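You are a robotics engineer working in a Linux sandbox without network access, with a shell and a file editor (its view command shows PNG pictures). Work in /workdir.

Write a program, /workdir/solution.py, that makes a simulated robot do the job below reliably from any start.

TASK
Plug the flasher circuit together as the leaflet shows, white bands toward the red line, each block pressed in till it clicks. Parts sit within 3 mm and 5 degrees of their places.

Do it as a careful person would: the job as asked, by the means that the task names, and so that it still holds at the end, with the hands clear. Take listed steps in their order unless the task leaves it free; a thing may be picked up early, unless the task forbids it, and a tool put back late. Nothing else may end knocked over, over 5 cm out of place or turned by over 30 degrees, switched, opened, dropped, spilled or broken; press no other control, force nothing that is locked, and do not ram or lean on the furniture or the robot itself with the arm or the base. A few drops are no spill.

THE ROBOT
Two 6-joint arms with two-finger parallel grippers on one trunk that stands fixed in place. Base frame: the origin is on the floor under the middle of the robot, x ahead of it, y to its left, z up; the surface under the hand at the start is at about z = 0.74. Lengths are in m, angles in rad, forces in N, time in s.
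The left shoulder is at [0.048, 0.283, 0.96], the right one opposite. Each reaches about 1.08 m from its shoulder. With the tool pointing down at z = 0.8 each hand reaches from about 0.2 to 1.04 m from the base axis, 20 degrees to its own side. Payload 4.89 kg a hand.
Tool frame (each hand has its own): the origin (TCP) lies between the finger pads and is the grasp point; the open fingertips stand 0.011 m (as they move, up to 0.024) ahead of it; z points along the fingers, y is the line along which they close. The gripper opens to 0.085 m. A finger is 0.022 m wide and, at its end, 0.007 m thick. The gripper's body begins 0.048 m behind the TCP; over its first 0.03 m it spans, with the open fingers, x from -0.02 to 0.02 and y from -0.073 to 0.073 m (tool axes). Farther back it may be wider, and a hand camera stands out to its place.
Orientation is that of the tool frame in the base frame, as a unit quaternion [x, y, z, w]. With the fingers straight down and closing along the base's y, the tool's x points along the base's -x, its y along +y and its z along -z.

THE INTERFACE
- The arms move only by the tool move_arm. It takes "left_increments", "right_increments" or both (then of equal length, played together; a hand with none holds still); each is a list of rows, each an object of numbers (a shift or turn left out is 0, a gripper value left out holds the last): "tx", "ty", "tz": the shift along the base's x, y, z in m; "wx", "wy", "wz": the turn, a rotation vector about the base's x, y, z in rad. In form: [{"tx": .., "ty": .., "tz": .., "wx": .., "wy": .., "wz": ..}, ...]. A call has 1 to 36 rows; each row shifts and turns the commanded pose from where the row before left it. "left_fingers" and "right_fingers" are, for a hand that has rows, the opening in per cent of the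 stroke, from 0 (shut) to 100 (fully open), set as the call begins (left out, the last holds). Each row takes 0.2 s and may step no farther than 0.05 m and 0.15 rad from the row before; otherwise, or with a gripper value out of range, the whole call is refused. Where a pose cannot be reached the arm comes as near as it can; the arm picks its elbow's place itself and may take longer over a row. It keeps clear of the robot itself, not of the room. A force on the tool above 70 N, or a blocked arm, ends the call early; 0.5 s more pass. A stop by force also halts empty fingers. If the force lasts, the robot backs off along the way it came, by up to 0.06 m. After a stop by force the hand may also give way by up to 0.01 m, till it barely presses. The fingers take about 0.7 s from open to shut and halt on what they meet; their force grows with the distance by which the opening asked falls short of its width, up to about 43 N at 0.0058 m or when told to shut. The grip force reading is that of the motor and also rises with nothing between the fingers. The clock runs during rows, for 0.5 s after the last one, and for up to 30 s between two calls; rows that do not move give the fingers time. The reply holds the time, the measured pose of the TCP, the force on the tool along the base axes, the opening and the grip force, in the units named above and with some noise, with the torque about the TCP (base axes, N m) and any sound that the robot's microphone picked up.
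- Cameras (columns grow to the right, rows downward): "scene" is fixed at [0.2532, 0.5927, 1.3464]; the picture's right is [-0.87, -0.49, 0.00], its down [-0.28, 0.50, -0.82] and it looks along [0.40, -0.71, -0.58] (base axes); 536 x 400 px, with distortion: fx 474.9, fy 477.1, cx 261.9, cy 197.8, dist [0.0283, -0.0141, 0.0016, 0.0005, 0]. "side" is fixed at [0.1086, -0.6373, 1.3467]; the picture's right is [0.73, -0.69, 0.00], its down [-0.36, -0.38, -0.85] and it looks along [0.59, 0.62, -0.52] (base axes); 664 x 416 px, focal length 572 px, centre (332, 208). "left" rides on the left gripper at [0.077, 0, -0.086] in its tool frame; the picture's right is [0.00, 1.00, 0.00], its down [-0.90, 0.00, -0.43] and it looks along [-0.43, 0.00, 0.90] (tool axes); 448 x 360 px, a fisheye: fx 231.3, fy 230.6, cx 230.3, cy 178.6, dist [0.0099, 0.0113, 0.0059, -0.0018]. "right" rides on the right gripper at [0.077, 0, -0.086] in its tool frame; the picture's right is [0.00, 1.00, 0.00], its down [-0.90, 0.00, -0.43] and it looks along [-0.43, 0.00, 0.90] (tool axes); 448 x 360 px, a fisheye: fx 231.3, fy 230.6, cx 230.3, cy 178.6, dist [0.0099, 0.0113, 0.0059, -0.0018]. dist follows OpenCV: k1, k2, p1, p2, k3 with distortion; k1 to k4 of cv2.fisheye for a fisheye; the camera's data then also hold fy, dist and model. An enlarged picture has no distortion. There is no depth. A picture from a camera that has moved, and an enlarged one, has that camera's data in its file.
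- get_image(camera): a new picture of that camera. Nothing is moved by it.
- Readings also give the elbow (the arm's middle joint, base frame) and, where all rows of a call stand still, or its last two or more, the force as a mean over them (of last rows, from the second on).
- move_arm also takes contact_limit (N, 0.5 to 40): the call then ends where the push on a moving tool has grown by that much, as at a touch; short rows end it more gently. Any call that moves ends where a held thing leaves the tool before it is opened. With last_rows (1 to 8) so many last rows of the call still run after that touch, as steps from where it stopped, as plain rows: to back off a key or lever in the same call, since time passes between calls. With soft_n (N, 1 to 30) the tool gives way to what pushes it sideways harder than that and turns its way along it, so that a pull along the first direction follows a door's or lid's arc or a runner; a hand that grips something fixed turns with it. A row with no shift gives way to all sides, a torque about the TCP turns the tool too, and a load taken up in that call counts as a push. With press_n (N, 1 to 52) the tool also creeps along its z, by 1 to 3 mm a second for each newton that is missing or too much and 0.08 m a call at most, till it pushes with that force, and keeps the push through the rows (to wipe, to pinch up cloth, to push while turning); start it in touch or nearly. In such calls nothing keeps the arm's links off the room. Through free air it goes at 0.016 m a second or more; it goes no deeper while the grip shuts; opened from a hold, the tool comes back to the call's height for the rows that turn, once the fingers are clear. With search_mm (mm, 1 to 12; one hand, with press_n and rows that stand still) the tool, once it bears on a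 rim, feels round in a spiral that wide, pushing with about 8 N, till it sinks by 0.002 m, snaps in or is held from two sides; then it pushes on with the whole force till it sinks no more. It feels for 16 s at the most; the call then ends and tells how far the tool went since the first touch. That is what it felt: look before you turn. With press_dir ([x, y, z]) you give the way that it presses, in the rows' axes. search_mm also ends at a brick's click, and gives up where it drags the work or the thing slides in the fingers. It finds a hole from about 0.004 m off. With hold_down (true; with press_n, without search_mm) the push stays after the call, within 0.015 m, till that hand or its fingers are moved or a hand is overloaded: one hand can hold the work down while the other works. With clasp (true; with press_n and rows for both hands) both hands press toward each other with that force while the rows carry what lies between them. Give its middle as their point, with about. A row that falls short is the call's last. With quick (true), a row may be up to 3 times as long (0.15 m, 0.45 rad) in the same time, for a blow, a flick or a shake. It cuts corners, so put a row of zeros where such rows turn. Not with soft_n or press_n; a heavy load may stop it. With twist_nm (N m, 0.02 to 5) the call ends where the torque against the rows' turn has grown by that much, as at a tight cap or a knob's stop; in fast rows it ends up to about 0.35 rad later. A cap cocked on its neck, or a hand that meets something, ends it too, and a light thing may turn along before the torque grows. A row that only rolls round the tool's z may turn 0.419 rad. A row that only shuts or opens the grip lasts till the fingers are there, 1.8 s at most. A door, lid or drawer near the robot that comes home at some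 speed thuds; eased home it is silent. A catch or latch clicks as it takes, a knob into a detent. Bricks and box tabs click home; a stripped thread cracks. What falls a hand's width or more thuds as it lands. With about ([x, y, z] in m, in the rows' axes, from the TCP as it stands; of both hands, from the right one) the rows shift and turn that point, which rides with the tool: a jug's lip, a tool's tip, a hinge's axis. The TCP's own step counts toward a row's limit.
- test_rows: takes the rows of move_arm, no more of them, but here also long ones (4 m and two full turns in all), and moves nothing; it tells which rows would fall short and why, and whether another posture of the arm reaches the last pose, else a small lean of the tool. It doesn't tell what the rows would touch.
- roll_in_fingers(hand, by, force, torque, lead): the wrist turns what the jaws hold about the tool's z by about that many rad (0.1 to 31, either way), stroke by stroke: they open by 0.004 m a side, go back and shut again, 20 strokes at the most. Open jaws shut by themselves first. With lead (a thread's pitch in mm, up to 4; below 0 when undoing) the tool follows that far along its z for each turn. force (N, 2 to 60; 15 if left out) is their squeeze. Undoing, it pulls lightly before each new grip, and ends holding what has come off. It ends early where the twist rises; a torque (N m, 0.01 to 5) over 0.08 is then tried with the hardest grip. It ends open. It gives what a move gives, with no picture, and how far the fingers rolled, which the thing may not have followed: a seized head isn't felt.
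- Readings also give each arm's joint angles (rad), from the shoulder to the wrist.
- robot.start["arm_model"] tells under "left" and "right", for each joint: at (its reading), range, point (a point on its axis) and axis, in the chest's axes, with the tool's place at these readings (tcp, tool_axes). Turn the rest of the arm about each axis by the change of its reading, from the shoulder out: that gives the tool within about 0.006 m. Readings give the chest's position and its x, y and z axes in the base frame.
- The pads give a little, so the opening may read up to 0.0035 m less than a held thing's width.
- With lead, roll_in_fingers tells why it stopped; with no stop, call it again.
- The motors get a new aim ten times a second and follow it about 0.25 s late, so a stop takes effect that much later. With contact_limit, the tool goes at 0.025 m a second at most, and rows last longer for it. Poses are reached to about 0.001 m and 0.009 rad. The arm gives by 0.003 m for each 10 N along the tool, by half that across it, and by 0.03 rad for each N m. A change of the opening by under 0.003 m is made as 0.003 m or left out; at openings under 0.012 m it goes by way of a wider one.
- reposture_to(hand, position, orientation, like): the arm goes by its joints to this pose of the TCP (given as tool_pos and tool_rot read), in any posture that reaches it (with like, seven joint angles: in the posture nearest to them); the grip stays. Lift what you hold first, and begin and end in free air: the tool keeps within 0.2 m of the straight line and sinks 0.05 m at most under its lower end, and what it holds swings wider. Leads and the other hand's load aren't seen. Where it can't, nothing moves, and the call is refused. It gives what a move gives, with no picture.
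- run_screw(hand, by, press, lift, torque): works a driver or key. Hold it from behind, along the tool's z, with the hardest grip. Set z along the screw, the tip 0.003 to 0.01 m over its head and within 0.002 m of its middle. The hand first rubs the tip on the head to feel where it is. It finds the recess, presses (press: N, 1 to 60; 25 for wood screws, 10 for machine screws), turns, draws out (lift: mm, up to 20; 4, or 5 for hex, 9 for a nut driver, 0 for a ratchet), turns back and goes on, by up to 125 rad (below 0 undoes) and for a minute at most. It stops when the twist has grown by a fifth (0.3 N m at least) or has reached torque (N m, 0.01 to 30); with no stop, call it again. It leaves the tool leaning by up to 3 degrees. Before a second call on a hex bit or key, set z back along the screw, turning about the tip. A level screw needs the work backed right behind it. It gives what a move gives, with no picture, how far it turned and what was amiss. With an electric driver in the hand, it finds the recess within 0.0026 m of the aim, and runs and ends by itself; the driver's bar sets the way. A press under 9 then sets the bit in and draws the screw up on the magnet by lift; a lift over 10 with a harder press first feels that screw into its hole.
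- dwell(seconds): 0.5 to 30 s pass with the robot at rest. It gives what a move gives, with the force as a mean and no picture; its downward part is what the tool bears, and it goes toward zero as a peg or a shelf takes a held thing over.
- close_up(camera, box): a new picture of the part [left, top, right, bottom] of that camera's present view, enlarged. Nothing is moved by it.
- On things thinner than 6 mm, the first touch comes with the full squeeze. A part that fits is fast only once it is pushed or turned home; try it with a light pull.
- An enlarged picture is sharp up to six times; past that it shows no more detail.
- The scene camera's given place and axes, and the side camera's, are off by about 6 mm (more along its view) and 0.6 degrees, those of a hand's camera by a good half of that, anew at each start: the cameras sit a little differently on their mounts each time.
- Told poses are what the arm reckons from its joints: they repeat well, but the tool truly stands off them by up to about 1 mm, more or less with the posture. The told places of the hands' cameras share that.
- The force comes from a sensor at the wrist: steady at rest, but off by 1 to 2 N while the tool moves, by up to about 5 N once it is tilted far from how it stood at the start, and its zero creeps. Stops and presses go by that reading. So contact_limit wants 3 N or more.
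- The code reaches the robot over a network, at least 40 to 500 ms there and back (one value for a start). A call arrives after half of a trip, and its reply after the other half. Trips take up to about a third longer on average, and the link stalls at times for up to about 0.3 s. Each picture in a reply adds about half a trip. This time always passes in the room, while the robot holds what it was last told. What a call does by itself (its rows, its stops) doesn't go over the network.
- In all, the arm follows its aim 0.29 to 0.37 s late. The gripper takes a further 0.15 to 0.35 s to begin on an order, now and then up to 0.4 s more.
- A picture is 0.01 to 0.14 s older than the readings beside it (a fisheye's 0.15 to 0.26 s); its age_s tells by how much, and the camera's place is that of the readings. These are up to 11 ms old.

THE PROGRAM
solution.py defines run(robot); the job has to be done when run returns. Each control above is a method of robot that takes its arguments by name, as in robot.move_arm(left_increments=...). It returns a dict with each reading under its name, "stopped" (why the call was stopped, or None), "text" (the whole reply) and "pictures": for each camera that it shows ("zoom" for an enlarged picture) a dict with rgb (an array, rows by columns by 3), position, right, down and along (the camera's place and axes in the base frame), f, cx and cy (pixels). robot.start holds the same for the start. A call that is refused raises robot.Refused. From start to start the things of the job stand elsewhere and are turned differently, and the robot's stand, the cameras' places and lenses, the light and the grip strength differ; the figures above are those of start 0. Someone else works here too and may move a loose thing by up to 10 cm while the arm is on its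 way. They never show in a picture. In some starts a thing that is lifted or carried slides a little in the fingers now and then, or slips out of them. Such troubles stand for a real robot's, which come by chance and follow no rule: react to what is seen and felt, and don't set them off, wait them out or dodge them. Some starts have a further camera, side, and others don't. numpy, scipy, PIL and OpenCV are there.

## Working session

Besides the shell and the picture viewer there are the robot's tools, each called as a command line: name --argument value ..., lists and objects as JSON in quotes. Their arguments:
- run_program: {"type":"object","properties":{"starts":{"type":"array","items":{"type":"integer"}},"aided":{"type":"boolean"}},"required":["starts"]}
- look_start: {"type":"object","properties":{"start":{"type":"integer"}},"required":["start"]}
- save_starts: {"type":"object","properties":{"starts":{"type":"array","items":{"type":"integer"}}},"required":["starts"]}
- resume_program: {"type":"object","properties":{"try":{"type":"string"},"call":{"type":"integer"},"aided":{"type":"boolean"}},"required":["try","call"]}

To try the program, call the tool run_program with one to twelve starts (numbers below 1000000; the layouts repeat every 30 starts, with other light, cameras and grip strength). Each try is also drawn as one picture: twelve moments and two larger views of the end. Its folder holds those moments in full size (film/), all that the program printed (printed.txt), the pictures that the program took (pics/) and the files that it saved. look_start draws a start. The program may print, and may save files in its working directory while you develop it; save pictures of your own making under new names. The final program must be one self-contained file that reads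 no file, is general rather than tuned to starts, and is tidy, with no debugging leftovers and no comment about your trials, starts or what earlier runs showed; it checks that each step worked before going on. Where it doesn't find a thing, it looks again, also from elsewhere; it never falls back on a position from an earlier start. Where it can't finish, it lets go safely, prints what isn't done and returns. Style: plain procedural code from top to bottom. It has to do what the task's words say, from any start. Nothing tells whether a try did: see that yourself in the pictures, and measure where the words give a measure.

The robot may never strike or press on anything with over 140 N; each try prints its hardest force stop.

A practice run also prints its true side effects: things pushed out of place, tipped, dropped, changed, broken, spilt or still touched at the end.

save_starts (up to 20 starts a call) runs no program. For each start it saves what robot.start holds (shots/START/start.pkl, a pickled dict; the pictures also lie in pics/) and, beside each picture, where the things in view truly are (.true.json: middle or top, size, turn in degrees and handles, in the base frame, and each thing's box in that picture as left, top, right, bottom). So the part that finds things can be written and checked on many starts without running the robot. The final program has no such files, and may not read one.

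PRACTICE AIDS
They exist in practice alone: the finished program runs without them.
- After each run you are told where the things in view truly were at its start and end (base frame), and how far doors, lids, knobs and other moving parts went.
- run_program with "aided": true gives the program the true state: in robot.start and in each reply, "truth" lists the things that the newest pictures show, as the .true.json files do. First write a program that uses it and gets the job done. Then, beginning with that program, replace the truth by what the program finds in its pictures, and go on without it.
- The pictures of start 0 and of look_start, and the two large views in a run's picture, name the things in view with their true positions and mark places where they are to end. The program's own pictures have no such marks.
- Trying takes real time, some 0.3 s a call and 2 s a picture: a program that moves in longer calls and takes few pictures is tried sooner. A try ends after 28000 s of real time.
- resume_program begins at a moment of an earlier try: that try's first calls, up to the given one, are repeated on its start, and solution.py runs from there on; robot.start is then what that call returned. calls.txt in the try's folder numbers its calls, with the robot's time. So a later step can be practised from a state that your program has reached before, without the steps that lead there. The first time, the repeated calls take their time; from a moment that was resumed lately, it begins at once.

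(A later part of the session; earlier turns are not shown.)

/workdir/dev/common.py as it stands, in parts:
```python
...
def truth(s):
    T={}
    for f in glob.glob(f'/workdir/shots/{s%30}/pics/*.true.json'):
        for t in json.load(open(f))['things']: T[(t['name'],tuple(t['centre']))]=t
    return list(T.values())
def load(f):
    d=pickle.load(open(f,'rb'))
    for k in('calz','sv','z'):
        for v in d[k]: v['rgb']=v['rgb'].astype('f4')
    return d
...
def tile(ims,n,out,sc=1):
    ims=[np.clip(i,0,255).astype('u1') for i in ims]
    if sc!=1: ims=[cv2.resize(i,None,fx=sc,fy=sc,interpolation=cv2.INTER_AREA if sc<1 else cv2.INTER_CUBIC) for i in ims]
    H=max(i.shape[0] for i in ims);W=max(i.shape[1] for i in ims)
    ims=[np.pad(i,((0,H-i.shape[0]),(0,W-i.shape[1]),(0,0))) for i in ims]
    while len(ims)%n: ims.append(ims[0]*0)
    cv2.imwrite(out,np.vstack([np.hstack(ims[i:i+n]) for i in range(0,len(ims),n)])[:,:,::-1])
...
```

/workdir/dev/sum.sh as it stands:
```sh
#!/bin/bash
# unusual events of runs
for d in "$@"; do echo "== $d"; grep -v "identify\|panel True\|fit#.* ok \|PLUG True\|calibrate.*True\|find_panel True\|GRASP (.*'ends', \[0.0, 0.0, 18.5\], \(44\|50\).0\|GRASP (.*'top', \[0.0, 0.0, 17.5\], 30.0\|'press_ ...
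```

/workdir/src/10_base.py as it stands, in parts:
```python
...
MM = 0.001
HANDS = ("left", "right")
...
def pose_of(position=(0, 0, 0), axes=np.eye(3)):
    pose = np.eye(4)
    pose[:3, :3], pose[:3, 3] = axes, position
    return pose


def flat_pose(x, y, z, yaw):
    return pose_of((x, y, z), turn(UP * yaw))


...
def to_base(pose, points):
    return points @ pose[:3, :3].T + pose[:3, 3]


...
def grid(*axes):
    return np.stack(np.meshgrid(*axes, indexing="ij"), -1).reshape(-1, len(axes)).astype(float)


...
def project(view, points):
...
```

```bash
cd /workdir; dev/sum.sh runs/013_start{4,12,14,22,28,13}; tail -40 runs/013_start13/trace.txt | cut -c1-160
```

```text
== runs/013_start4
[72 126] survey 2
[269 438] GRASP None
[269 438] DRAG ('right', [26.9, -2.4, 0.0])
[273 446]   move right {'contact_limit': 3.0} [0.7366, -0.2242, 0.7818] [-0.1, 0.2, 1.1] 0.0 heard None stopped in row 2 (right hand): the force on th
[274 447]   move right {'press_n': 5.0} [0.7634, -0.2267, 0.7818] [-2.0, 0.6, 4.9] 0.0 heard None None
[317 525]   move right {'contact_limit': 8.0} [0.6486, -0.1309, 0.8029] [-0.3, 0.1, 0.1] 0.018 heard None stopped in row 2 (right hand): the force on 
[318 527]   move right {'press_n': 22.0, , 'search_mm': 4.0} [0.6477, -0.1323, 0.7934] [-0.2, 1.4, 2.6] 0.018 heard snap stopped in row 8 (right hand)
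[413 689]   move left {'contact_limit': 8.0} [0.6268, 0.0174, 0.8067] [0.3, -0.8, 0.7] 0.018 heard None stopped in row 1 (left hand): the force on the
[414 691]   move left {'press_n': 22.0, , 'search_mm': 4.0} [0.6265, 0.0189, 0.7944] [-0.4, 0.0, 1.3] 0.018 heard snap stopped in row 8 (left hand): i
[460 765]   move right {'contact_limit': 8.0} [0.617, -0.0965, 0.804] [-0.2, -0.1, 0.3] 0.018 heard None stopped in row 1 (right hand): the force on t
[461 767]   move right {'press_n': 22.0, , 'search_mm': 4.0} [0.6162, -0.0966, 0.793] [-0.7, -0.1, 2.1] 0.018 heard snap stopped in row 8 (right hand)
[470 782] GRASP ('transistor', 'right', 'ends', [3.0, 0.0, 18.5], 45.0)
[557 924]   move right {'contact_limit': 8.0} [0.5751, -0.1242, 0.8029] [-0.6, 0.0, 0.3] 0.018 heard None stopped in row 2 (right hand): the force on 
[558 926]   move right {'press_n': 22.0, , 'search_mm': 4.0} [0.5746, -0.1248, 0.7926] [-0.2, 0.1, 1.7] 0.018 heard snap stopped in row 8 (right hand)
== runs/013_start12
[73 144] survey 2
[274 528] GRASP None
[274 528] DRAG ('left', [-33.0, -1.0, 0.0])
[278 542]   move left {'contact_limit': 3.0} [0.5668, 0.3523, 0.7821] [-0.6, -0.3, 1.2] 0.0 heard None stopped in row 3 (left hand): the force on the 
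[279 544]   move left {'press_n': 5.0} [0.5349, 0.3512, 0.7821] [-0.4, -1.0, 7.0] 0.0 heard None None
[371 729]   move left {'contact_limit': 8.0} [0.6805, 0.1487, 0.8044] [-1.2, -0.8, -0.9] 0.018 heard None stopped in row 2 (left hand): the force on t
[372 732]   move left {'press_n': 22.0, , 'search_mm': 4.0} [0.6795, 0.1488, 0.7952] [0.4, -1.2, 1.6] 0.018 heard snap stopped in row 8 (left hand): i
[419 825]   move right {'contact_limit': 8.0} [0.6475, 0.0009, 0.8056] [-2.3, 1.0, 0.0] 0.018 heard None stopped in row 2 (right hand): the force on t
[420 828]   move right {'press_n': 22.0, , 'search_mm': 4.0} [0.6469, 0.0008, 0.7948] [-1.8, 0.1, 1.6] 0.018 heard snap stopped in row 8 (right hand):
[466 918]   move right {'contact_limit': 8.0} [0.6478, 0.116, 0.8063] [-1.4, 1.2, 0.2] 0.018 heard None stopped in row 2 (right hand): the force on th
[467 921]   move right {'press_n': 22.0, , 'search_mm': 4.0} [0.6469, 0.1172, 0.7948] [-2.6, 1.0, 0.8] 0.018 heard snap stopped in row 8 (right hand):
[516 1012]   move left {'contact_limit': 8.0} [0.6078, 0.1483, 0.8027] [-1.3, -0.4, -0.7] 0.018 heard None stopped in row 2 (left hand): the force on 
[517 1015]   move left {'press_n': 22.0, , 'search_mm': 4.0} [0.6074, 0.1489, 0.7934] [-0.7, -0.9, 2.0] 0.018 heard snap stopped in row 8 (left hand):
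== runs/013_start14
[76 160] survey 2
[90 189]   move left {} [0.6238, 0.2447, 0.8708] [0.5, -0.2, -0.1] 0.0 heard None stopped in row 4 (left hand): the held thing left the tool; the comm
[90 190] HAND_OVER False [0.0, 0.0853] [[0.5, -0.2, -0.1], [0.0, -0.1, 0.3]]
[118 239] survey 2
[195 377] survey 2
[344 634] GRASP None
[344 634] DRAG ('right', [-32.9, -1.9, 0.0])
[348 647]   move right {'contact_limit': 3.0} [0.6637, -0.1322, 0.782] [-0.1, -0.1, 1.3] 0.0 heard None stopped in row 2 (right hand): the force on th
[349 649]   move right {'press_n': 5.0} [0.6309, -0.1337, 0.782] [2.0, 0.3, 5.0] 0.0 heard None None
[592 1109] GRASP ('transistor', 'right', 'ends', [3.0, 0.0, 18.5], 50.0)
== runs/013_start22
[70 120] survey 2
[203 335]   move left {'contact_limit': 8.0} [0.7335, 0.0566, 0.7992] [0.8, -0.4, -1.1] 0.0179 heard None stopped in row 3 (left hand): the force on t
[252 417]   move left {'contact_limit': 8.0} [0.7327, -0.1233, 0.8036] [-0.6, -0.3, 1.3] 0.0179 heard None stopped in row 2 (left hand): the force on 
[253 419]   move left {'press_n': 22.0, , 'search_mm': 4.0} [0.7348, -0.1224, 0.7916] [1.0, 1.1, 1.5] 0.0179 heard snap stopped in row 8 (left hand): 
[348 584]   move right {'contact_limit': 8.0} [0.6892, -0.1228, 0.8049] [-0.2, 0.3, -0.3] 0.0179 heard None stopped in row 2 (right hand): the force o
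[349 586]   move right {'press_n': 22.0, , 'search_mm': 4.0} [0.689, -0.1238, 0.7949] [-1.8, 0.1, -1.2] 0.0179 heard snap stopped in row 8 (right hand
[497 849]   move right {'contact_limit': 8.0} [0.6171, -0.123, 0.7957] [-0.1, 0.0, 0.5] 0.0179 heard None stopped in row 3 (right hand): the force on 
[545 931]   move left {'contact_limit': 8.0} [0.6139, 0.0564, 0.8052] [-0.5, -0.3, 1.0] 0.0179 heard None stopped in row 2 (left hand): the force on t
[546 934]   move left {'press_n': 22.0, , 'search_mm': 4.0} [0.6162, 0.0573, 0.7935] [1.4, 1.1, 1.2] 0.0179 heard snap stopped in row 8 (left hand): i
== runs/013_start28
[71 118] survey 2
[114 181]   move right {'contact_limit': 8.0} [0.5326, 0.0025, 0.8031] [0.7, -0.2, -0.3] 0.018 heard None stopped in row 2 (right hand): the force on 
[115 183]   move right {'press_n': 22.0, , 'search_mm': 4.0} [0.5331, 0.0007, 0.7925] [-0.1, 2.1, 0.0] 0.018 heard snap stopped in row 8 (right hand):
[161 260]   move left {'contact_limit': 8.0} [0.5941, 0.0027, 0.8053] [-0.2, -0.3, -0.2] 0.018 heard None stopped in row 1 (left hand): the force on t
[162 261]   move left {'press_n': 22.0, , 'search_mm': 4.0} [0.5913, 0.002, 0.7954] [-0.3, 0.3, 1.8] 0.018 heard snap stopped in row 8 (left hand): it
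[265 418]   move right {'contact_limit': 8.0} [0.4714, 0.001, 0.8035] [0.5, -0.3, 0.5] 0.018 heard None stopped in row 2 (right hand): the force on th
[266 420]   move right {'press_n': 22.0, , 'search_mm': 4.0} [0.4717, -0.0009, 0.7933] [1.1, 2.4, -1.7] 0.018 heard snap stopped in row 8 (right hand)
[312 499] GRASP ('lamp', 'right', 'ends', [0.0, 0.0, 18.5], 39.0)
[442 705]  fit#80 measure_held capacitor left NO [24.39, 22.15, 0.41, 0.87, -1.0] [24.0] hold [0.3, 0.9, 16.4] [-0.0, 0.4, 0.0]
[442 705] LINE_UP False [0.018, 0.0456] [[-0.6, -0.6, 0.1], [0.4, -0.2, 0.6]]
[455 726]  fit#83 measure_held capacitor left NO [27.39, 21.06, 0.39, 0.89, -1.0] [27.0] hold [0.0, 1.0, 17.0] [0.0, 0.6, -0.0]
[455 726] LINE_UP False [0.018, 0.0456] [[-0.2, -0.4, 0.0], [0.0, -0.5, 0.9]]
[468 748]  fit#86 measure_held capacitor left NO [27.83, 22.21, 0.42, 0.88, -1.0] [28.0] hold [0.1, 1.1, 16.9] [0.0, 0.5, -0.0]
[468 748] LINE_UP False [0.018, 0.0456] [[0.0, -0.6, 0.6], [0.5, -0.8, 0.4]]
[468 748] PLUG False ['R3', 'R2', 'R1', 'R4', 'D2', 'D1', 'C2']
[472 753]   move left {'contact_limit': 3.0} [0.5612, 0.1356, 0.8023] [0.2, -0.8, 0.5] 0.018 heard None stopped in row 2 (left hand): the force on the
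[478 761] PUT_DOWN None [0.0275, 0.0456] [[-0.1, -0.2, 0.3], [0.0, -0.1, 0.9]]
[517 821]   move right {'contact_limit': 8.0} [0.6194, 0.082, 0.8029] [0.6, -0.7, 0.3] 0.018 heard None stopped in row 2 (right hand): the force on th
[518 823]   move right {'press_n': 22.0, , 'search_mm': 4.0} [0.6198, 0.0816, 0.7933] [2.0, 1.5, 3.7] 0.018 heard snap stopped in row 8 (right hand): 
[528 842] GRASP None
[528 842] DRAG ('right', [21.0, 0.4, 0.0])
[532 849]   move right {'contact_limit': 3.0} [0.6904, -0.1442, 0.7821] [0.8, -0.4, 2.5] 0.0 heard None stopped in row 2 (right hand): the force on th
[533 850]   move right {'press_n': 5.0} [0.7115, -0.1436, 0.782] [-0.8, -1.4, 5.2] 0.0 heard None None
== runs/013_start13
[71 120] survey 2
[74 124] GRASP None
[74 124] DRAG ('right', [14.9, -1.8, 0.0])
[78 132]   move right {'contact_limit': 3.0} [0.6932, -0.1282, 0.7816] [-0.2, 0.9, 1.1] 0.0 heard None stopped in row 2 (right hand): the force on the
[79 133]   move right {'press_n': 5.0} [0.7074, -0.1296, 0.7815] [-2.6, 1.0, 5.6] 0.0 heard None None
[131 218] GRASP None
[131 218] DRAG ('left', [20.9, -1.9, 0.0])
[135 225]   move left {'contact_limit': 3.0} [0.6905, 0.2489, 0.782] [0.4, 0.0, 0.1] 0.0 heard None stopped in row 2 (left hand): the force on the too
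[136 227]   move left {'press_n': 5.0} [0.7116, 0.2467, 0.782] [-2.3, -0.2, 7.4] 0.0 heard None None
[286 459] GRASP None
[286 459] DRAG ('left', [2.8, 26.9, 0.0])
[290 468]   move left {'contact_limit': 3.0} [0.5763, 0.4003, 0.7818] [-0.3, -0.5, 0.2] 0.0 heard None stopped in row 2 (left hand): the force on the 
[291 470]   move left {'press_n': 5.0} [0.579, 0.4267, 0.7818] [0.2, -3.1, 5.1] 0.0 heard None None
[459 732]   move left {'contact_limit': 5.0} [0.8239, 0.3095, 0.8084] [-5.0, -0.9, 2.1] 0.044 heard None stopped in row 1 (left hand): the force on th
[460 734] CLOSE_ON False [0.0435, 0.0456] [[-0.9, -0.6, -0.5], [-0.4, -0.1, -0.1]]
[460 734] PICK_UP False [0.0435, 0.0456] [[-0.9, -0.6, -0.5], [-0.4, -0.1, -0.1]]
[472 747]   move left {'contact_limit': 5.0} [0.8242, 0.309, 0.8072] [-4.6, -1.9, 2.2] 0.044 heard None stopped in row 1 (left hand): the force on the
[473 750] CLOSE_ON False [0.0435, 0.0456] [[-1.8, 0.0, 0.2], [-1.1, -0.8, -0.3]]
[473 750] PICK_UP False [0.0435, 0.0456] [[-1.8, 0.0, 0.2], [-1.1, -0.8, -0.3]]
[484 763]   move left {'contact_limit': 5.0} [0.8241, 0.31, 0.8062] [-4.8, -1.8, 0.5] 0.044 heard None stopped in row 1 (left hand): the force on the 
[485 765] CLOSE_ON False [0.044, 0.0456] [[-4.5, -1.0, 0.0], [-0.3, -0.1, -0.5]]
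[485 765] PICK_UP False [0.044, 0.0456] [[-4.5, -1.0, 0.0], [-0.3, -0.1, -0.5]]
[497 779]   move left {'contact_limit': 5.0} [0.8243, 0.3096, 0.806] [-4.2, -0.5, 2.0] 0.044 heard None stopped in row 1 (left hand): the force on the
[498 781] CLOSE_ON False [0.0435, 0.0456] [[-3.1, 0.6, 0.8], [-0.3, -0.2, 0.3]]
[498 781] PICK_UP False [0.0435, 0.0456] [[-3.1, 0.6, 0.8], [-0.3, -0.2, 0.3]]
[510 795]   move left {'contact_limit': 5.0} [0.8245, 0.3096, 0.8055] [-3.9, -2.2, 1.2] 0.044 heard None stopped in row 1 (left hand): the force on th
[511 798] CLOSE_ON False [0.044, 0.0456] [[-1.2, -1.2, 0.1], [-0.4, -0.2, -0.3]]
[511 798] PICK_UP False [0.044, 0.0456] [[-1.2, -1.2, 0.1], [-0.4, -0.2, -0.3]]
[523 810]   move left {'contact_limit': 5.0} [0.8239, 0.31, 0.8034] [-4.2, -1.0, 0.9] 0.0435 heard None stopped in row 1 (left hand): the force on the
[524 813] CLOSE_ON False [0.0435, 0.0456] [[-1.1, -0.8, -0.6], [0.0, -0.2, 0.4]]
[524 813] PICK_UP False [0.0435, 0.0456] [[-1.1, -0.8, -0.6], [0.0, -0.2, 0.4]]
[535 825]   move left {'contact_limit': 5.0} [0.8242, 0.31, 0.8032] [-4.2, 0.0, 0.5] 0.044 heard None stopped in row 1 (left hand): the force on the t
[536 827] CLOSE_ON False [0.0435, 0.0456] [[-0.2, -0.9, -0.6], [-0.2, -0.3, -0.2]]
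[536 827] PICK_UP False [0.0435, 0.0456] [[-0.2, -0.9, -0.6], [-0.2, -0.3, -0.2]]
[548 840]   move left {'contact_limit': 5.0} [0.824, 0.3101, 0.8022] [-3.5, -0.9, 0.6] 0.044 heard None stopped in row 1 (left hand): the force on the
[549 843] CLOSE_ON False [0.0435, 0.0456] [[-0.6, -0.8, 0.2], [-0.2, -0.5, -0.4]]
[549 843] PICK_UP False [0.0435, 0.0456] [[-0.6, -0.8, 0.2], [-0.2, -0.5, -0.4]]
[560 855]   move left {'contact_limit': 5.0} [0.8235, 0.3102, 0.8018] [-3.3, -0.8, 0.9] 0.044 heard None stopped in row 1 (left hand): the force on th
[561 857] CLOSE_ON False [0.0435, 0.0456] [[-0.6, -1.0, 0.2], [-0.4, 0.0, -0.3]]
[561 857] PICK_UP False [0.0435, 0.0456] [[-0.6, -1.0, 0.2], [-0.4, 0.0, -0.3]]
[573 871]   move left {'contact_limit': 5.0} [0.8235, 0.31, 0.8029] [-5.1, -1.1, 3.6] 0.044 heard None stopped in row 1 (left hand): the force on the 
[574 873] CLOSE_ON False [0.0435, 0.0456] [[-0.6, -0.9, -0.9], [-0.6, 0.0, -0.3]]
[574 873] PICK_UP False [0.0435, 0.0456] [[-0.6, -0.9, -0.9], [-0.6, 0.0, -0.3]]
[586 886]   move left {'contact_limit': 5.0} [0.8238, 0.3105, 0.7998] [-5.3, -0.6, 3.1] 0.044 heard None stopped in row 1 (left hand): the force on th
[587 888] CLOSE_ON False [0.0435, 0.0456] [[0.2, -0.7, 0.1], [-0.8, -0.4, -0.3]]
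[587 888] PICK_UP False [0.0435, 0.0456] [[0.2, -0.7, 0.1], [-0.8, -0.4, -0.3]]
[598 900]   move left {'contact_limit': 5.0} [0.8238, 0.3106, 0.8004] [-4.9, -1.6, 2.3] 0.044 heard None stopped in row 1 (left hand): the force on th
[599 902] CLOSE_ON False [0.044, 0.0456] [[-0.4, -1.3, -0.5], [-0.9, -0.1, 0.0]]
[599 902] PICK_UP False [0.044, 0.0456] [[-0.4, -1.3, -0.5], [-0.9, -0.1, 0.0]]
[611 916]   move left {'contact_limit': 5.0} [0.8239, 0.31, 0.7991] [-5.2, 0.0, 1.8] 0.0435 heard None stopped in row 1 (left hand): the force on the 
[612 918] CLOSE_ON False [0.0435, 0.0456] [[-0.7, -0.6, -0.9], [-0.6, 0.0, -0.1]]
[612 918] PICK_UP False [0.0435, 0.0456] [[-0.7, -0.6, -0.9], [-0.6, 0.0, -0.1]]
[549 843] CLOSE_ON False [0.0435, 0.0456] [[-0.6, -0.8, 0.2], [-0.2, -0.5, -0.4]]
[549 843] PICK_UP False [0.0435, 0.0456] [[-0.6, -0.8, 0.2], [-0.2, -0.5, -0.4]]
[552 846]  fit#112 identify capacitor left ok [74.98, 48.32, 0.86, 0.64, 0.95] [75.0, 28.0] [825.0, 310.0, 749.0] up [-0.0, -1.0, 0.0]
[554 846]  fit#113 identify lamp left NO [15.44, 28.63, 0.35, 0.96, 0.05] [15.0, 12.0] [837.0, 198.0, 756.0] up [-1.0, -0.0, -0.0]
[554 846] GRASP ('capacitor', 'left', 'ends', [0.0, 0.0, 18.5], 44.0)
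[558 853]  fit#114 pick_up capacitor left ok [87.01, 64.31, 0.89, 0.96, 0.9] [167.0, 74.0] d [-0.0, -0.1, 0.0] [0.7, 0.0, -0.0]
[560 855]   move left {'contact_limit': 5.0} [0.8235, 0.3102, 0.8018] [-3.3, -0.8, 0.9] 0.044 heard None stopped in row 1 (left hand): the force on the tool cha
[561 857] CLOSE_ON False [0.0435, 0.0456] [[-0.6, -1.0, 0.2], [-0.4, 0.0, -0.3]]
[561 857] PICK_UP False [0.0435, 0.0456] [[-0.6, -1.0, 0.2], [-0.4, 0.0, -0.3]]
[564 860]  fit#115 identify capacitor left ok [75.88, 47.78, 0.85, 0.69, 0.94] [76.0, 30.0] [825.0, 310.0, 749.0] up [0.0, -1.0, 0.0]
[566 860]  fit#116 identify lamp left NO [12.35, 19.53, 0.21, 0.92, 0.33] [12.0, 9.0] [826.0, 151.0, 756.0] up [1.0, -0.0, -0.0]
[567 860]  fit#117 identify lamp left NO [17.51, 29.57, 0.36, 0.94, 0.05] [18.0, 12.0] [837.0, 198.0, 756.0] up [-1.0, -0.0, -0.0]
[567 860] GRASP ('capacitor', 'left', 'ends', [0.0, 0.0, 18.5], 44.0)
[571 869]  fit#118 pick_up capacitor left ok [88.05, 64.41, 0.89, 0.96, 0.93] [167.0, 74.0] d [0.1, 0.0, 0.1] [0.8, -0.0, -0.2]
[573 871]   move left {'contact_limit': 5.0} [0.8235, 0.31, 0.8029] [-5.1, -1.1, 3.6] 0.044 heard None stopped in row 1 (left hand): the force on the tool chang
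[574 873] CLOSE_ON False [0.0435, 0.0456] [[-0.6, -0.9, -0.9], [-0.6, 0.0, -0.3]]
[574 873] PICK_UP False [0.0435, 0.0456] [[-0.6, -0.9, -0.9], [-0.6, 0.0, -0.3]]
[577 876]  fit#119 identify capacitor left ok [75.68, 48.25, 0.85, 0.67, 0.94] [76.0, 29.0] [825.0, 309.0, 749.0] up [0.0, -1.0, 0.0]
[579 876]  fit#120 identify lamp left NO [13.36, 20.61, 0.23, 0.96, 0.17] [13.0, 13.0] [838.0, 192.0, 756.0] up [1.0, -0.0, 0.0]
[580 876]  fit#121 identify lamp left NO [10.98, 18.41, 0.2, 0.93, 0.32] [11.0, 10.0] [826.0, 151.0, 756.0] up [1.0, -0.0, 0.0]
[580 876] GRASP ('capacitor', 'left', 'ends', [0.0, 0.0, 18.5], 44.0)
[584 884]  fit#122 pick_up capacitor left ok [88.28, 64.53, 0.89, 0.96, 0.94] [168.0, 75.0] d [0.0, 0.3, 0.2] [0.8, -0.0, -0.1]
[586 886]   move left {'contact_limit': 5.0} [0.8238, 0.3105, 0.7998] [-5.3, -0.6, 3.1] 0.044 heard None stopped in row 1 (left hand): the force on the tool cha
[587 888] CLOSE_ON False [0.0435, 0.0456] [[0.2, -0.7, 0.1], [-0.8, -0.4, -0.3]]
[587 888] PICK_UP False [0.0435, 0.0456] [[0.2, -0.7, 0.1], [-0.8, -0.4, -0.3]]
[590 891]  fit#123 identify capacitor left ok [76.13, 48.38, 0.86, 0.67, 0.95] [76.0, 30.0] [825.0, 310.0, 749.0] up [0.0, -1.0, 0.0]
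[592 891]  fit#124 identify lamp left NO [13.87, 24.02, 0.29, 0.94, 0.06] [14.0, 12.0] [838.0, 197.0, 756.0] up [-1.0, 0.0, 0.0]
[592 891] GRASP ('capacitor', 'left', 'ends', [0.0, 0.0, 18.5], 44.0)
[596 898]  fit#125 pick_up capacitor left ok [85.49, 64.61, 0.89, 0.92, 0.91] [165.0, 74.0] d [0.0, 0.3, 0.2] [0.7, -0.0, -0.2]
[598 900]   move left {'contact_limit': 5.0} [0.8238, 0.3106, 0.8004] [-4.9, -1.6, 2.3] 0.044 heard None stopped in row 1 (left hand): the force on the tool cha
[599 902] CLOSE_ON False [0.044, 0.0456] [[-0.4, -1.3, -0.5], [-0.9, -0.1, 0.0]]
[599 902] PICK_UP False [0.044, 0.0456] [[-0.4, -1.3, -0.5], [-0.9, -0.1, 0.0]]
[602 905]  fit#126 identify capacitor left ok [77.76, 49.88, 0.88, 0.67, 0.95] [78.0, 31.0] [825.0, 310.0, 749.0] up [-0.0, -1.0, 0.0]
[604 905]  fit#127 identify lamp left NO [13.97, 28.83, 0.35, 0.92, 0.06] [14.0, 9.0] [839.0, 198.0, 756.0] up [-1.0, -0.0, -0.0]
[605 905]  fit#128 identify lamp left NO [15.32, 17.38, 0.23, 0.97, 0.06] [15.0, 11.0] [828.0, 159.0, 756.0] up [-1.0, 0.0, 0.0]
[605 905] GRASP ('capacitor', 'left', 'ends', [0.0, 0.0, 18.5], 44.0)
[609 914]  fit#129 pick_up capacitor left ok [88.6, 64.59, 0.89, 0.95, 0.94] [167.0, 74.0] d [0.1, 0.5, 0.2] [0.4, -0.1, -0.1]
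[611 916]   move left {'contact_limit': 5.0} [0.8239, 0.31, 0.7991] [-5.2, 0.0, 1.8] 0.0435 heard None stopped in row 1 (left hand): the force on the tool chang
[612 918] CLOSE_ON False [0.0435, 0.0456] [[-0.7, -0.6, -0.9], [-0.6, 0.0, -0.1]]
[612 918] PICK_UP False [0.0435, 0.0456] [[-0.7, -0.6, -0.9], [-0.6, 0.0, -0.1]]
```

View /workdir/runs/013_start13/film.png

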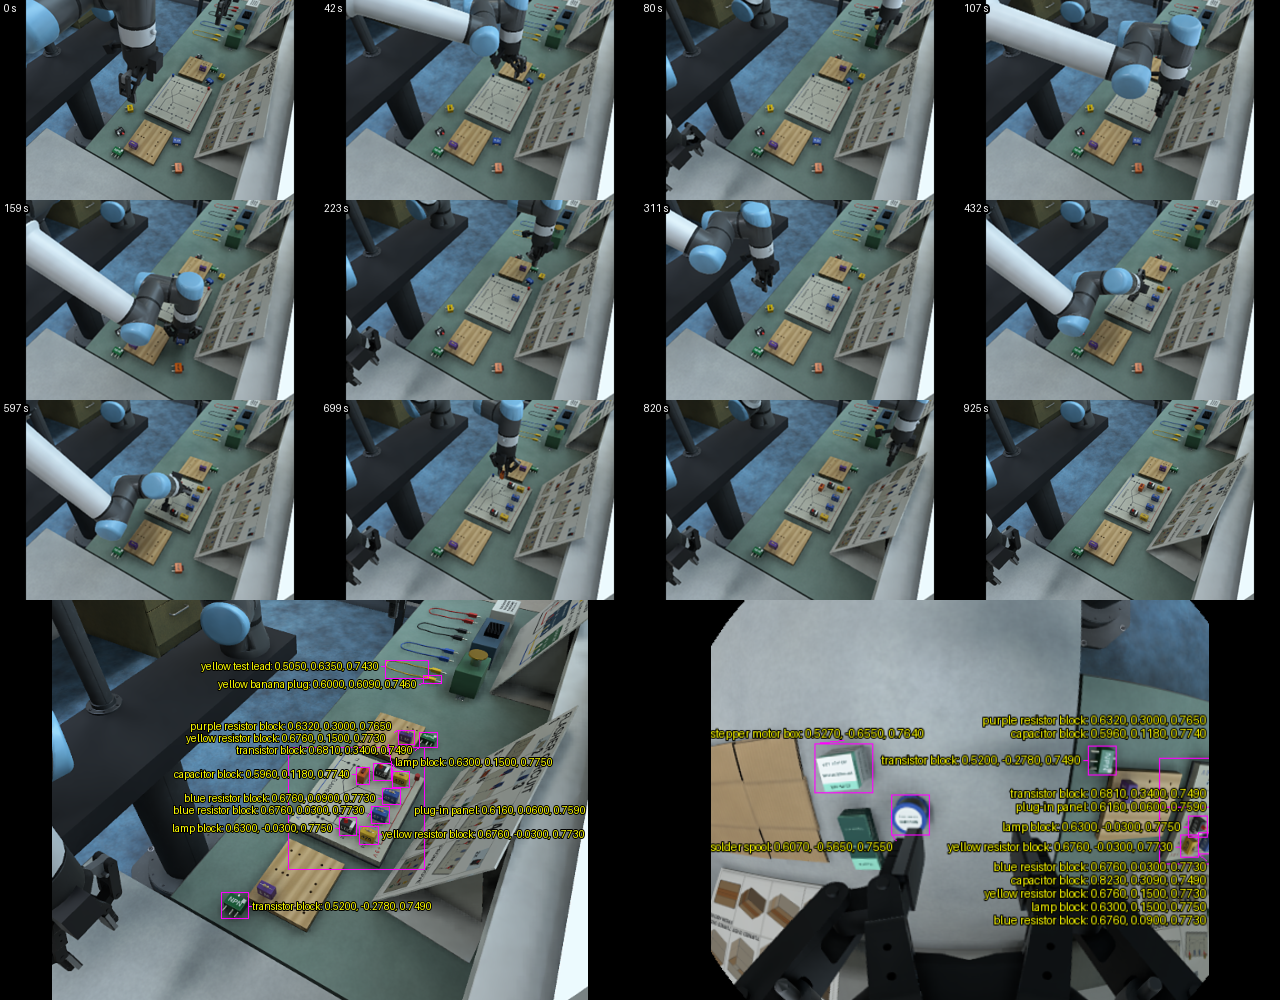

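```bash
cd /workdir && cat > dev/t16.py <<'P'
exec(open('dev/common.py').read())
for s in range(30):
    T=truth(s); Ls=[t for t in T if t['name']=='leaflet']; P=[t for t in T if 'panel' in t['name']]; H=[t for t in T if 'holder' in t['name']]
    if s==0: print(Ls, set(t['name'] for t in T))
    B=[t for t in T if t['name'].endswith('block') and 'purple' not in t['name']]
    far=sorted(B,key=lambda t:-t['centre'][0])[:2]
    print(s,[(t['centre'],t['yaw']) for t in Ls],'P',P[0]['centre'][:2],P[0]['yaw'],'H',H[0]['centre'][0],[t['centre'][:2] for t in far])
P
python3 dev/t16.py | cut -c1-420; grep -n "leaflet" -i src/*.py | cut -c1-150; ls v | head -50
```

```text
[] {'blue resistor block', 'yellow resistor block', 'solder spool', 'plug-in panel', 'block holder', 'purple resistor block', 'transistor block', 'capacitor block', 'lamp block'}
0 [] P [0.674, 0.021] -90.0 H 0.647 [[0.816, 0.221], [0.763, -0.158]]
1 [([0.865, 0.009, 0.873], -91.0)] P [0.634, -0.002] -88.0 H 0.597 [[0.802, 0.307], [0.783, -0.285]]
2 [] P [0.671, -0.006] -90.0 H 0.647 [[0.797, -0.236], [0.743, -0.319]]
3 [] P [0.69, -0.088] -88.0 H 0.647 [[0.77, -0.282], [0.665, 0.332]]
4 [] P [0.641, -0.04] -95.0 H 0.647 [[0.777, -0.301], [0.74, 0.229]]
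5 [([0.917, -0.065, 0.873], -91.0)] P [0.667, -0.04] -90.0 H 0.647 [[0.845, -0.335], [0.699, -0.378]]
6 [] P [0.684, -0.045] -94.0 H 0.647 [[0.794, 0.308], [0.781, 0.241]]
7 [] P [0.568, -0.009] -10.0 H 0.597 [[0.784, -0.276], [0.729, -0.17]]
8 [] P [0.623, 0.101] -89.0 H 0.597 [[0.73, -0.144], [0.728, 0.276]]
9 [] P [0.682, -0.048] -89.0 H 0.647 [[0.8, 0.22], [0.763, -0.363]]
10 [([0.872, 0.079, 0.873], -90.0)] P [0.617, 0.11] -90.0 H 0.597 [[0.761, 0.464], [0.727, 0.283]]
11 [([0.867, 0.025, 0.873], -90.0)] P [0.607, 0.018] 6.0 H 0.597 [[0.777, 0.3], [0.763, -0.271]]
12 [([0.914, -0.01, 0.873], -93.0)] P [0.667, 0.06] -90.0 H 0.647 [[0.826, 0.331], [0.8, 0.395]]
13 [] P [0.617, 0.06] -90.0 H 0.597 [[0.823, 0.309], [0.741, -0.223]]
14 [] P [0.767, 0.06] -90.0 H 0.747 [[0.872, -0.253], [0.861, 0.269]]
15 [] P [0.73, -0.081] -93.0 H 0.697 [[0.894, 0.181], [0.831, 0.321]]
16 [] P [0.681, -0.04] -94.0 H 0.647 [[0.809, -0.312], [0.761, -0.242]]
17 [] P [0.667, -0.04] -90.0 H 0.647 [[0.845, 0.282], [0.774, -0.377]]
18 [] P [0.692, -0.071] 3.0 H 0.697 [[0.846, -0.301], [0.835, 0.256]]
19 [([0.857, 0.054, 0.873], -91.0)] P [0.625, 0.071] -93.0 H 0.558 [[0.798, 0.365], [0.707, 0.264]]
20 [([0.921, -0.023, 0.873], -91.0)] P [0.678, -0.045] -92.0 H 0.647 [[0.86, -0.293], [0.789, 0.232]]
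21 [] P [0.775, 0.054] -90.0 H 0.747 [[0.931, -0.271], [0.879, -0.197]]
22 [] P [0.675, -0.032] -90.0 H 0.647 [[0.836, 0.264], [0.809, -0.348]]
23 [] P [0.673, -0.048] -89.0 H 0.647 [[0.834, -0.342], [0.795, 0.229]]
24 [] P [0.621, -0.084] -90.0 H 0.597 [[0.749, -0.417], [0.715, 0.213]]
25 [] P [0.667, 0.06] -90.0 H 0.647 [[0.763, -0.138], [0.718, -0.289]]
26 [] P [0.627, 0.02] -90.0 H 0.597 [[0.811, -0.32], [0.753, -0.234]]
27 [([0.853, 0.078, 0.873], -88.0)] P [0.619, 0.023] -90.0 H 0.597 [[0.702, 0.238], [0.698, -0.282]]
28 [([0.859, 0.084, 0.873], -85.0)] P [0.563, 0.062] -180.0 H 0.597 [[0.765, 0.412], [0.725, -0.221]]
29 [] P [0.546, -0.009] -179.0 H 0.597 [[0.738, 0.342], [0.736, -0.334]]
src/10_base.py:38:# The leaflet's steps in their order: kind of block, and name, x, y and turn of its sockets.
src/10_base.py:39:LEAFLET = (
src/10_base.py:242:    """Goes to the goal high enough to clear the blocks and far enough back to clear the leaflet."""
src/10_base.py:385:    for kind, sockets in LEAFLET:
src/50_plan.py:43:    """Less for a tool that is upright, on its own side, and has its camera away from the leaflet."""
src/70_main.py:40:    for kind, sockets in LEAFLET:
src/70_main.py:49:    missing = [socket[0] for _, sockets in LEAFLET for socket in empty(job, sockets)]
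a.png
a1.png
b.png
c.png
show.png
```

```bash
cd /workdir && ls runs/013_start13/film; python3 - <<'P'
import glob
fs=sorted(glob.glob('/workdir/runs/013_start13/pics/*_left.png')); print([f[-12:] for f in fs][-22:])
P
```

```text
00_0s.png
01_42s.png
02_80s.png
03_107s.png
04_159s.png
05_223s.png
06_311s.png
07_432s.png
08_597s.png
09_699s.png
10_820s.png
11_925s.png
['261_left.png', '264_left.png', '277_left.png', '327_left.png', '339_left.png', '434_left.png', '437_left.png', '486_left.png', '489_left.png', '501_left.png', '514_left.png', '527_left.png', '539_left.png', '553_left.png', '566_left.png', '579_left.png', '592_left.png', '605_left.png', '617_left.png', '631_left.png', '644_left.png', '656_left.png']
```

```bash
cd /workdir && python3 - <<'P'
exec(open('dev/common.py').read())
print([t for t in truth(1) if t['name']=='leaflet'])
r='runs/013_start13/'
fs=sorted(glob.glob(r+'pics/*_left.png')+glob.glob(r+'pics/*_right.png'))
print([f[-13:] for f in fs][:22])
ims=[cv2.imread(f)[:,:,::-1] for f in [fs[4],fs[6],fs[7],fs[8],r+'pics/501_left.png',r+'pics/656_left.png']]
tile(ims,3,'v/a.png',1)
ims=[cv2.imread(f)[:,:,::-1] for f in sorted(glob.glob(r+'film/*'))[-2:]]
tile(ims,2,'v/b.png',1.2)
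P
```

```text
[{'name': 'leaflet', 'centre': [0.865, 0.009, 0.873], 'size': [0.42, 0.193, 0.265], 'yaw': -91.0, 'tilt': 0, 'foot_top_z': [0.74, 1.005], 'box': [57, 209, 257, 357]}]
['/000_left.png', '000_right.png', '/001_left.png', '002_right.png', '/007_left.png', '/042_left.png', '/045_left.png', '/049_left.png', '/058_left.png', '/061_left.png', '/065_left.png', '069_right.png', '074_right.png', '079_right.png', '082_right.png', '085_right.png', '088_right.png', '092_right.png', '105_right.png', '/143_left.png', '/146_left.png', '/158_left.png']
```

View /workdir/v/a.png

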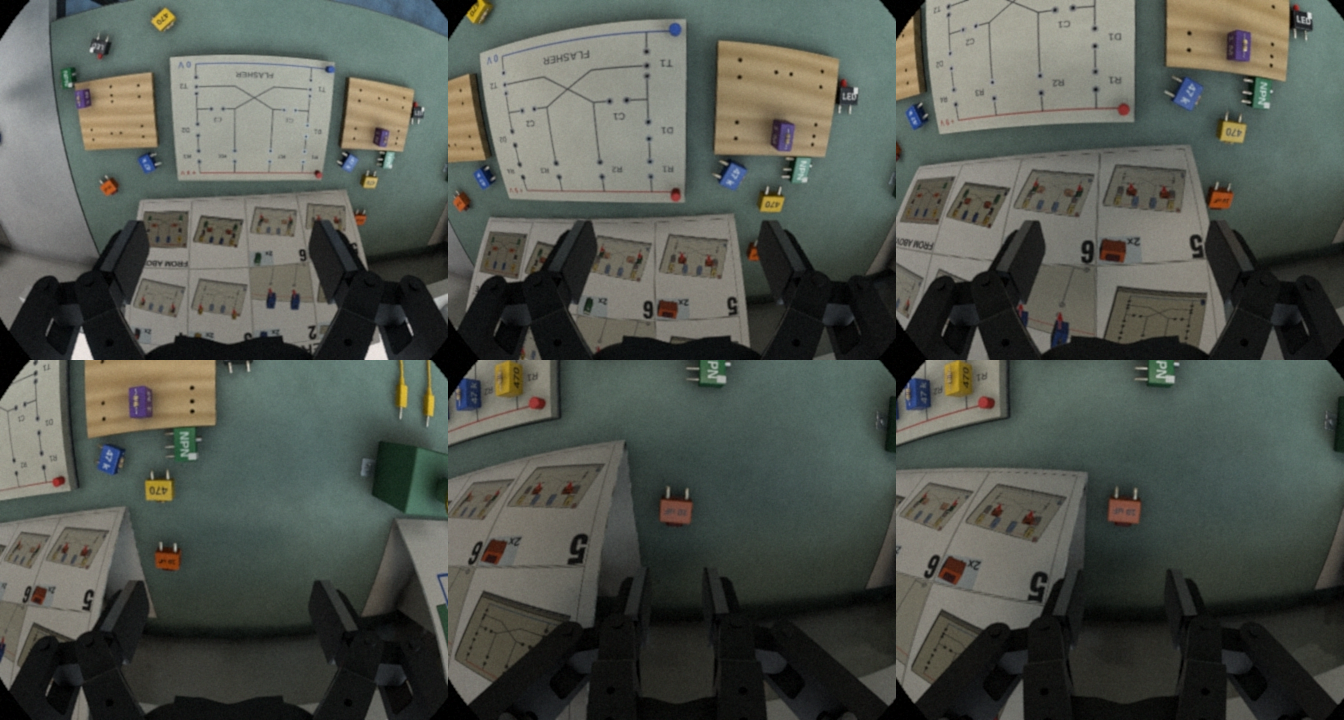

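View /workdir/v/b.png

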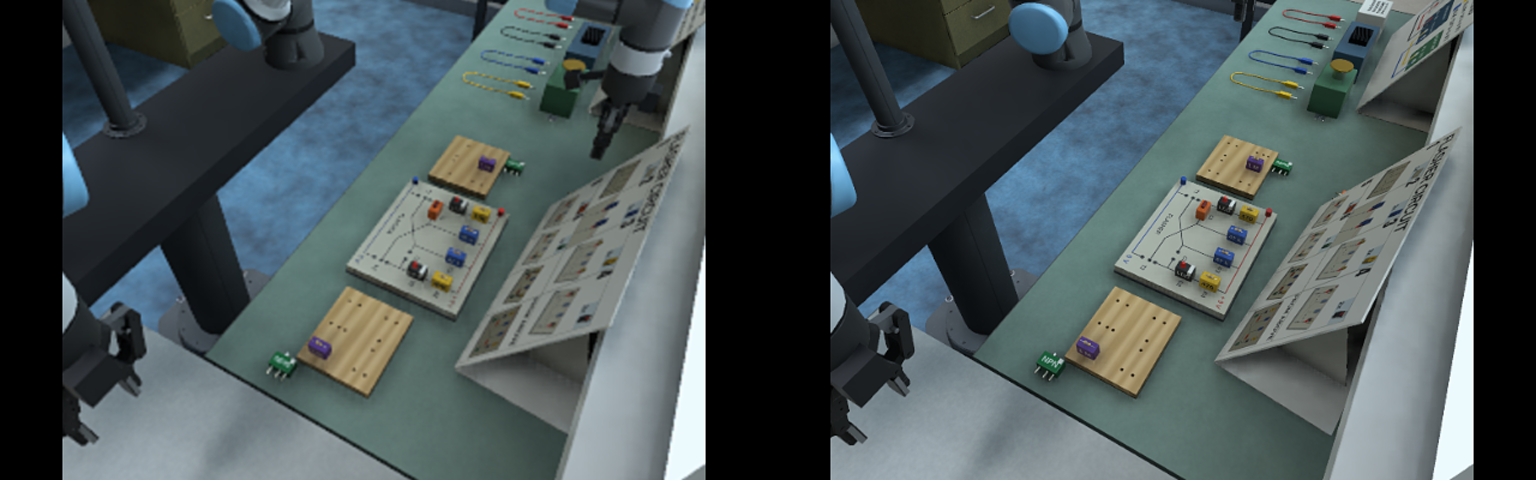

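```bash
cd /workdir && cat > dev/t17.py <<'P'
exec(open('dev/common.py').read())
def cam(p):
    ax=np.array([p['right'],p['down'],p['along']]).T
    return dict(pose=pose_of(p['position'],Rotation.from_matrix(ax).as_matrix()),fisheye=p.get('model')=='fisheye',dist=p.get('dist'),f=p['f'],fy=p.get('fy',p['f']),cx=p['cx'],cy=p['cy'],rgb=p['rgb'])
def wire(im,v,box,col,sc):
    c=grid([-1,1],[-1,1],[-1,1])*box[1]
    for i,j in itertools.combinations(range(8),2):
        if (c[i]!=c[j]).sum()==1:
            u=project(v,to_base(box[0],np.linspace(c[i],c[j],12)))*sc
            cv2.polylines(im,[np.int32(u*16)],False,col,1,cv2.LINE_AA,4)
HAND = np.array([[0, 0, -175, 48, 48, 100], [70, 0, -100, 42, 28, 40]]) * MM
ims=[]
for s in (1,12,28,10):
    S=pickle.load(open(f'shots/{s}/start.pkl','rb'))
    t=[t for t in truth(s) if t['name']=='leaflet'][0]; print(t['size'])
    for name in ('scene','side'):
        if name not in S['pictures']: continue
        v=cam(S['pictures'][name]); im=cv2.resize(np.array(v['rgb'],'u1'),None,fx=1.5,fy=1.5,interpolation=cv2.INTER_CUBIC)
        for h in HANDS:
            T=pose_of(S[h+'_tool_pos'],Rotation.from_quat(S[h+'_tool_rot']).as_matrix())
            for r in HAND: wire(im,v,(T@pose_of(r[:3]),r[3:]),(255,0,0),1.5)
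        wire(im,v,(flat_pose(*t['centre'],np.radians(t['yaw'])),np.array(t['size'])/2),(0,255,255),1.5)
        ims.append(im)
tile(ims[:4],2,'v/a.png',0.85)
P
python3 dev/t17.py
```

```text
[0.42, 0.193, 0.265]
[0.42, 0.193, 0.265]
[0.42, 0.193, 0.265]
[0.42, 0.193, 0.265]
```

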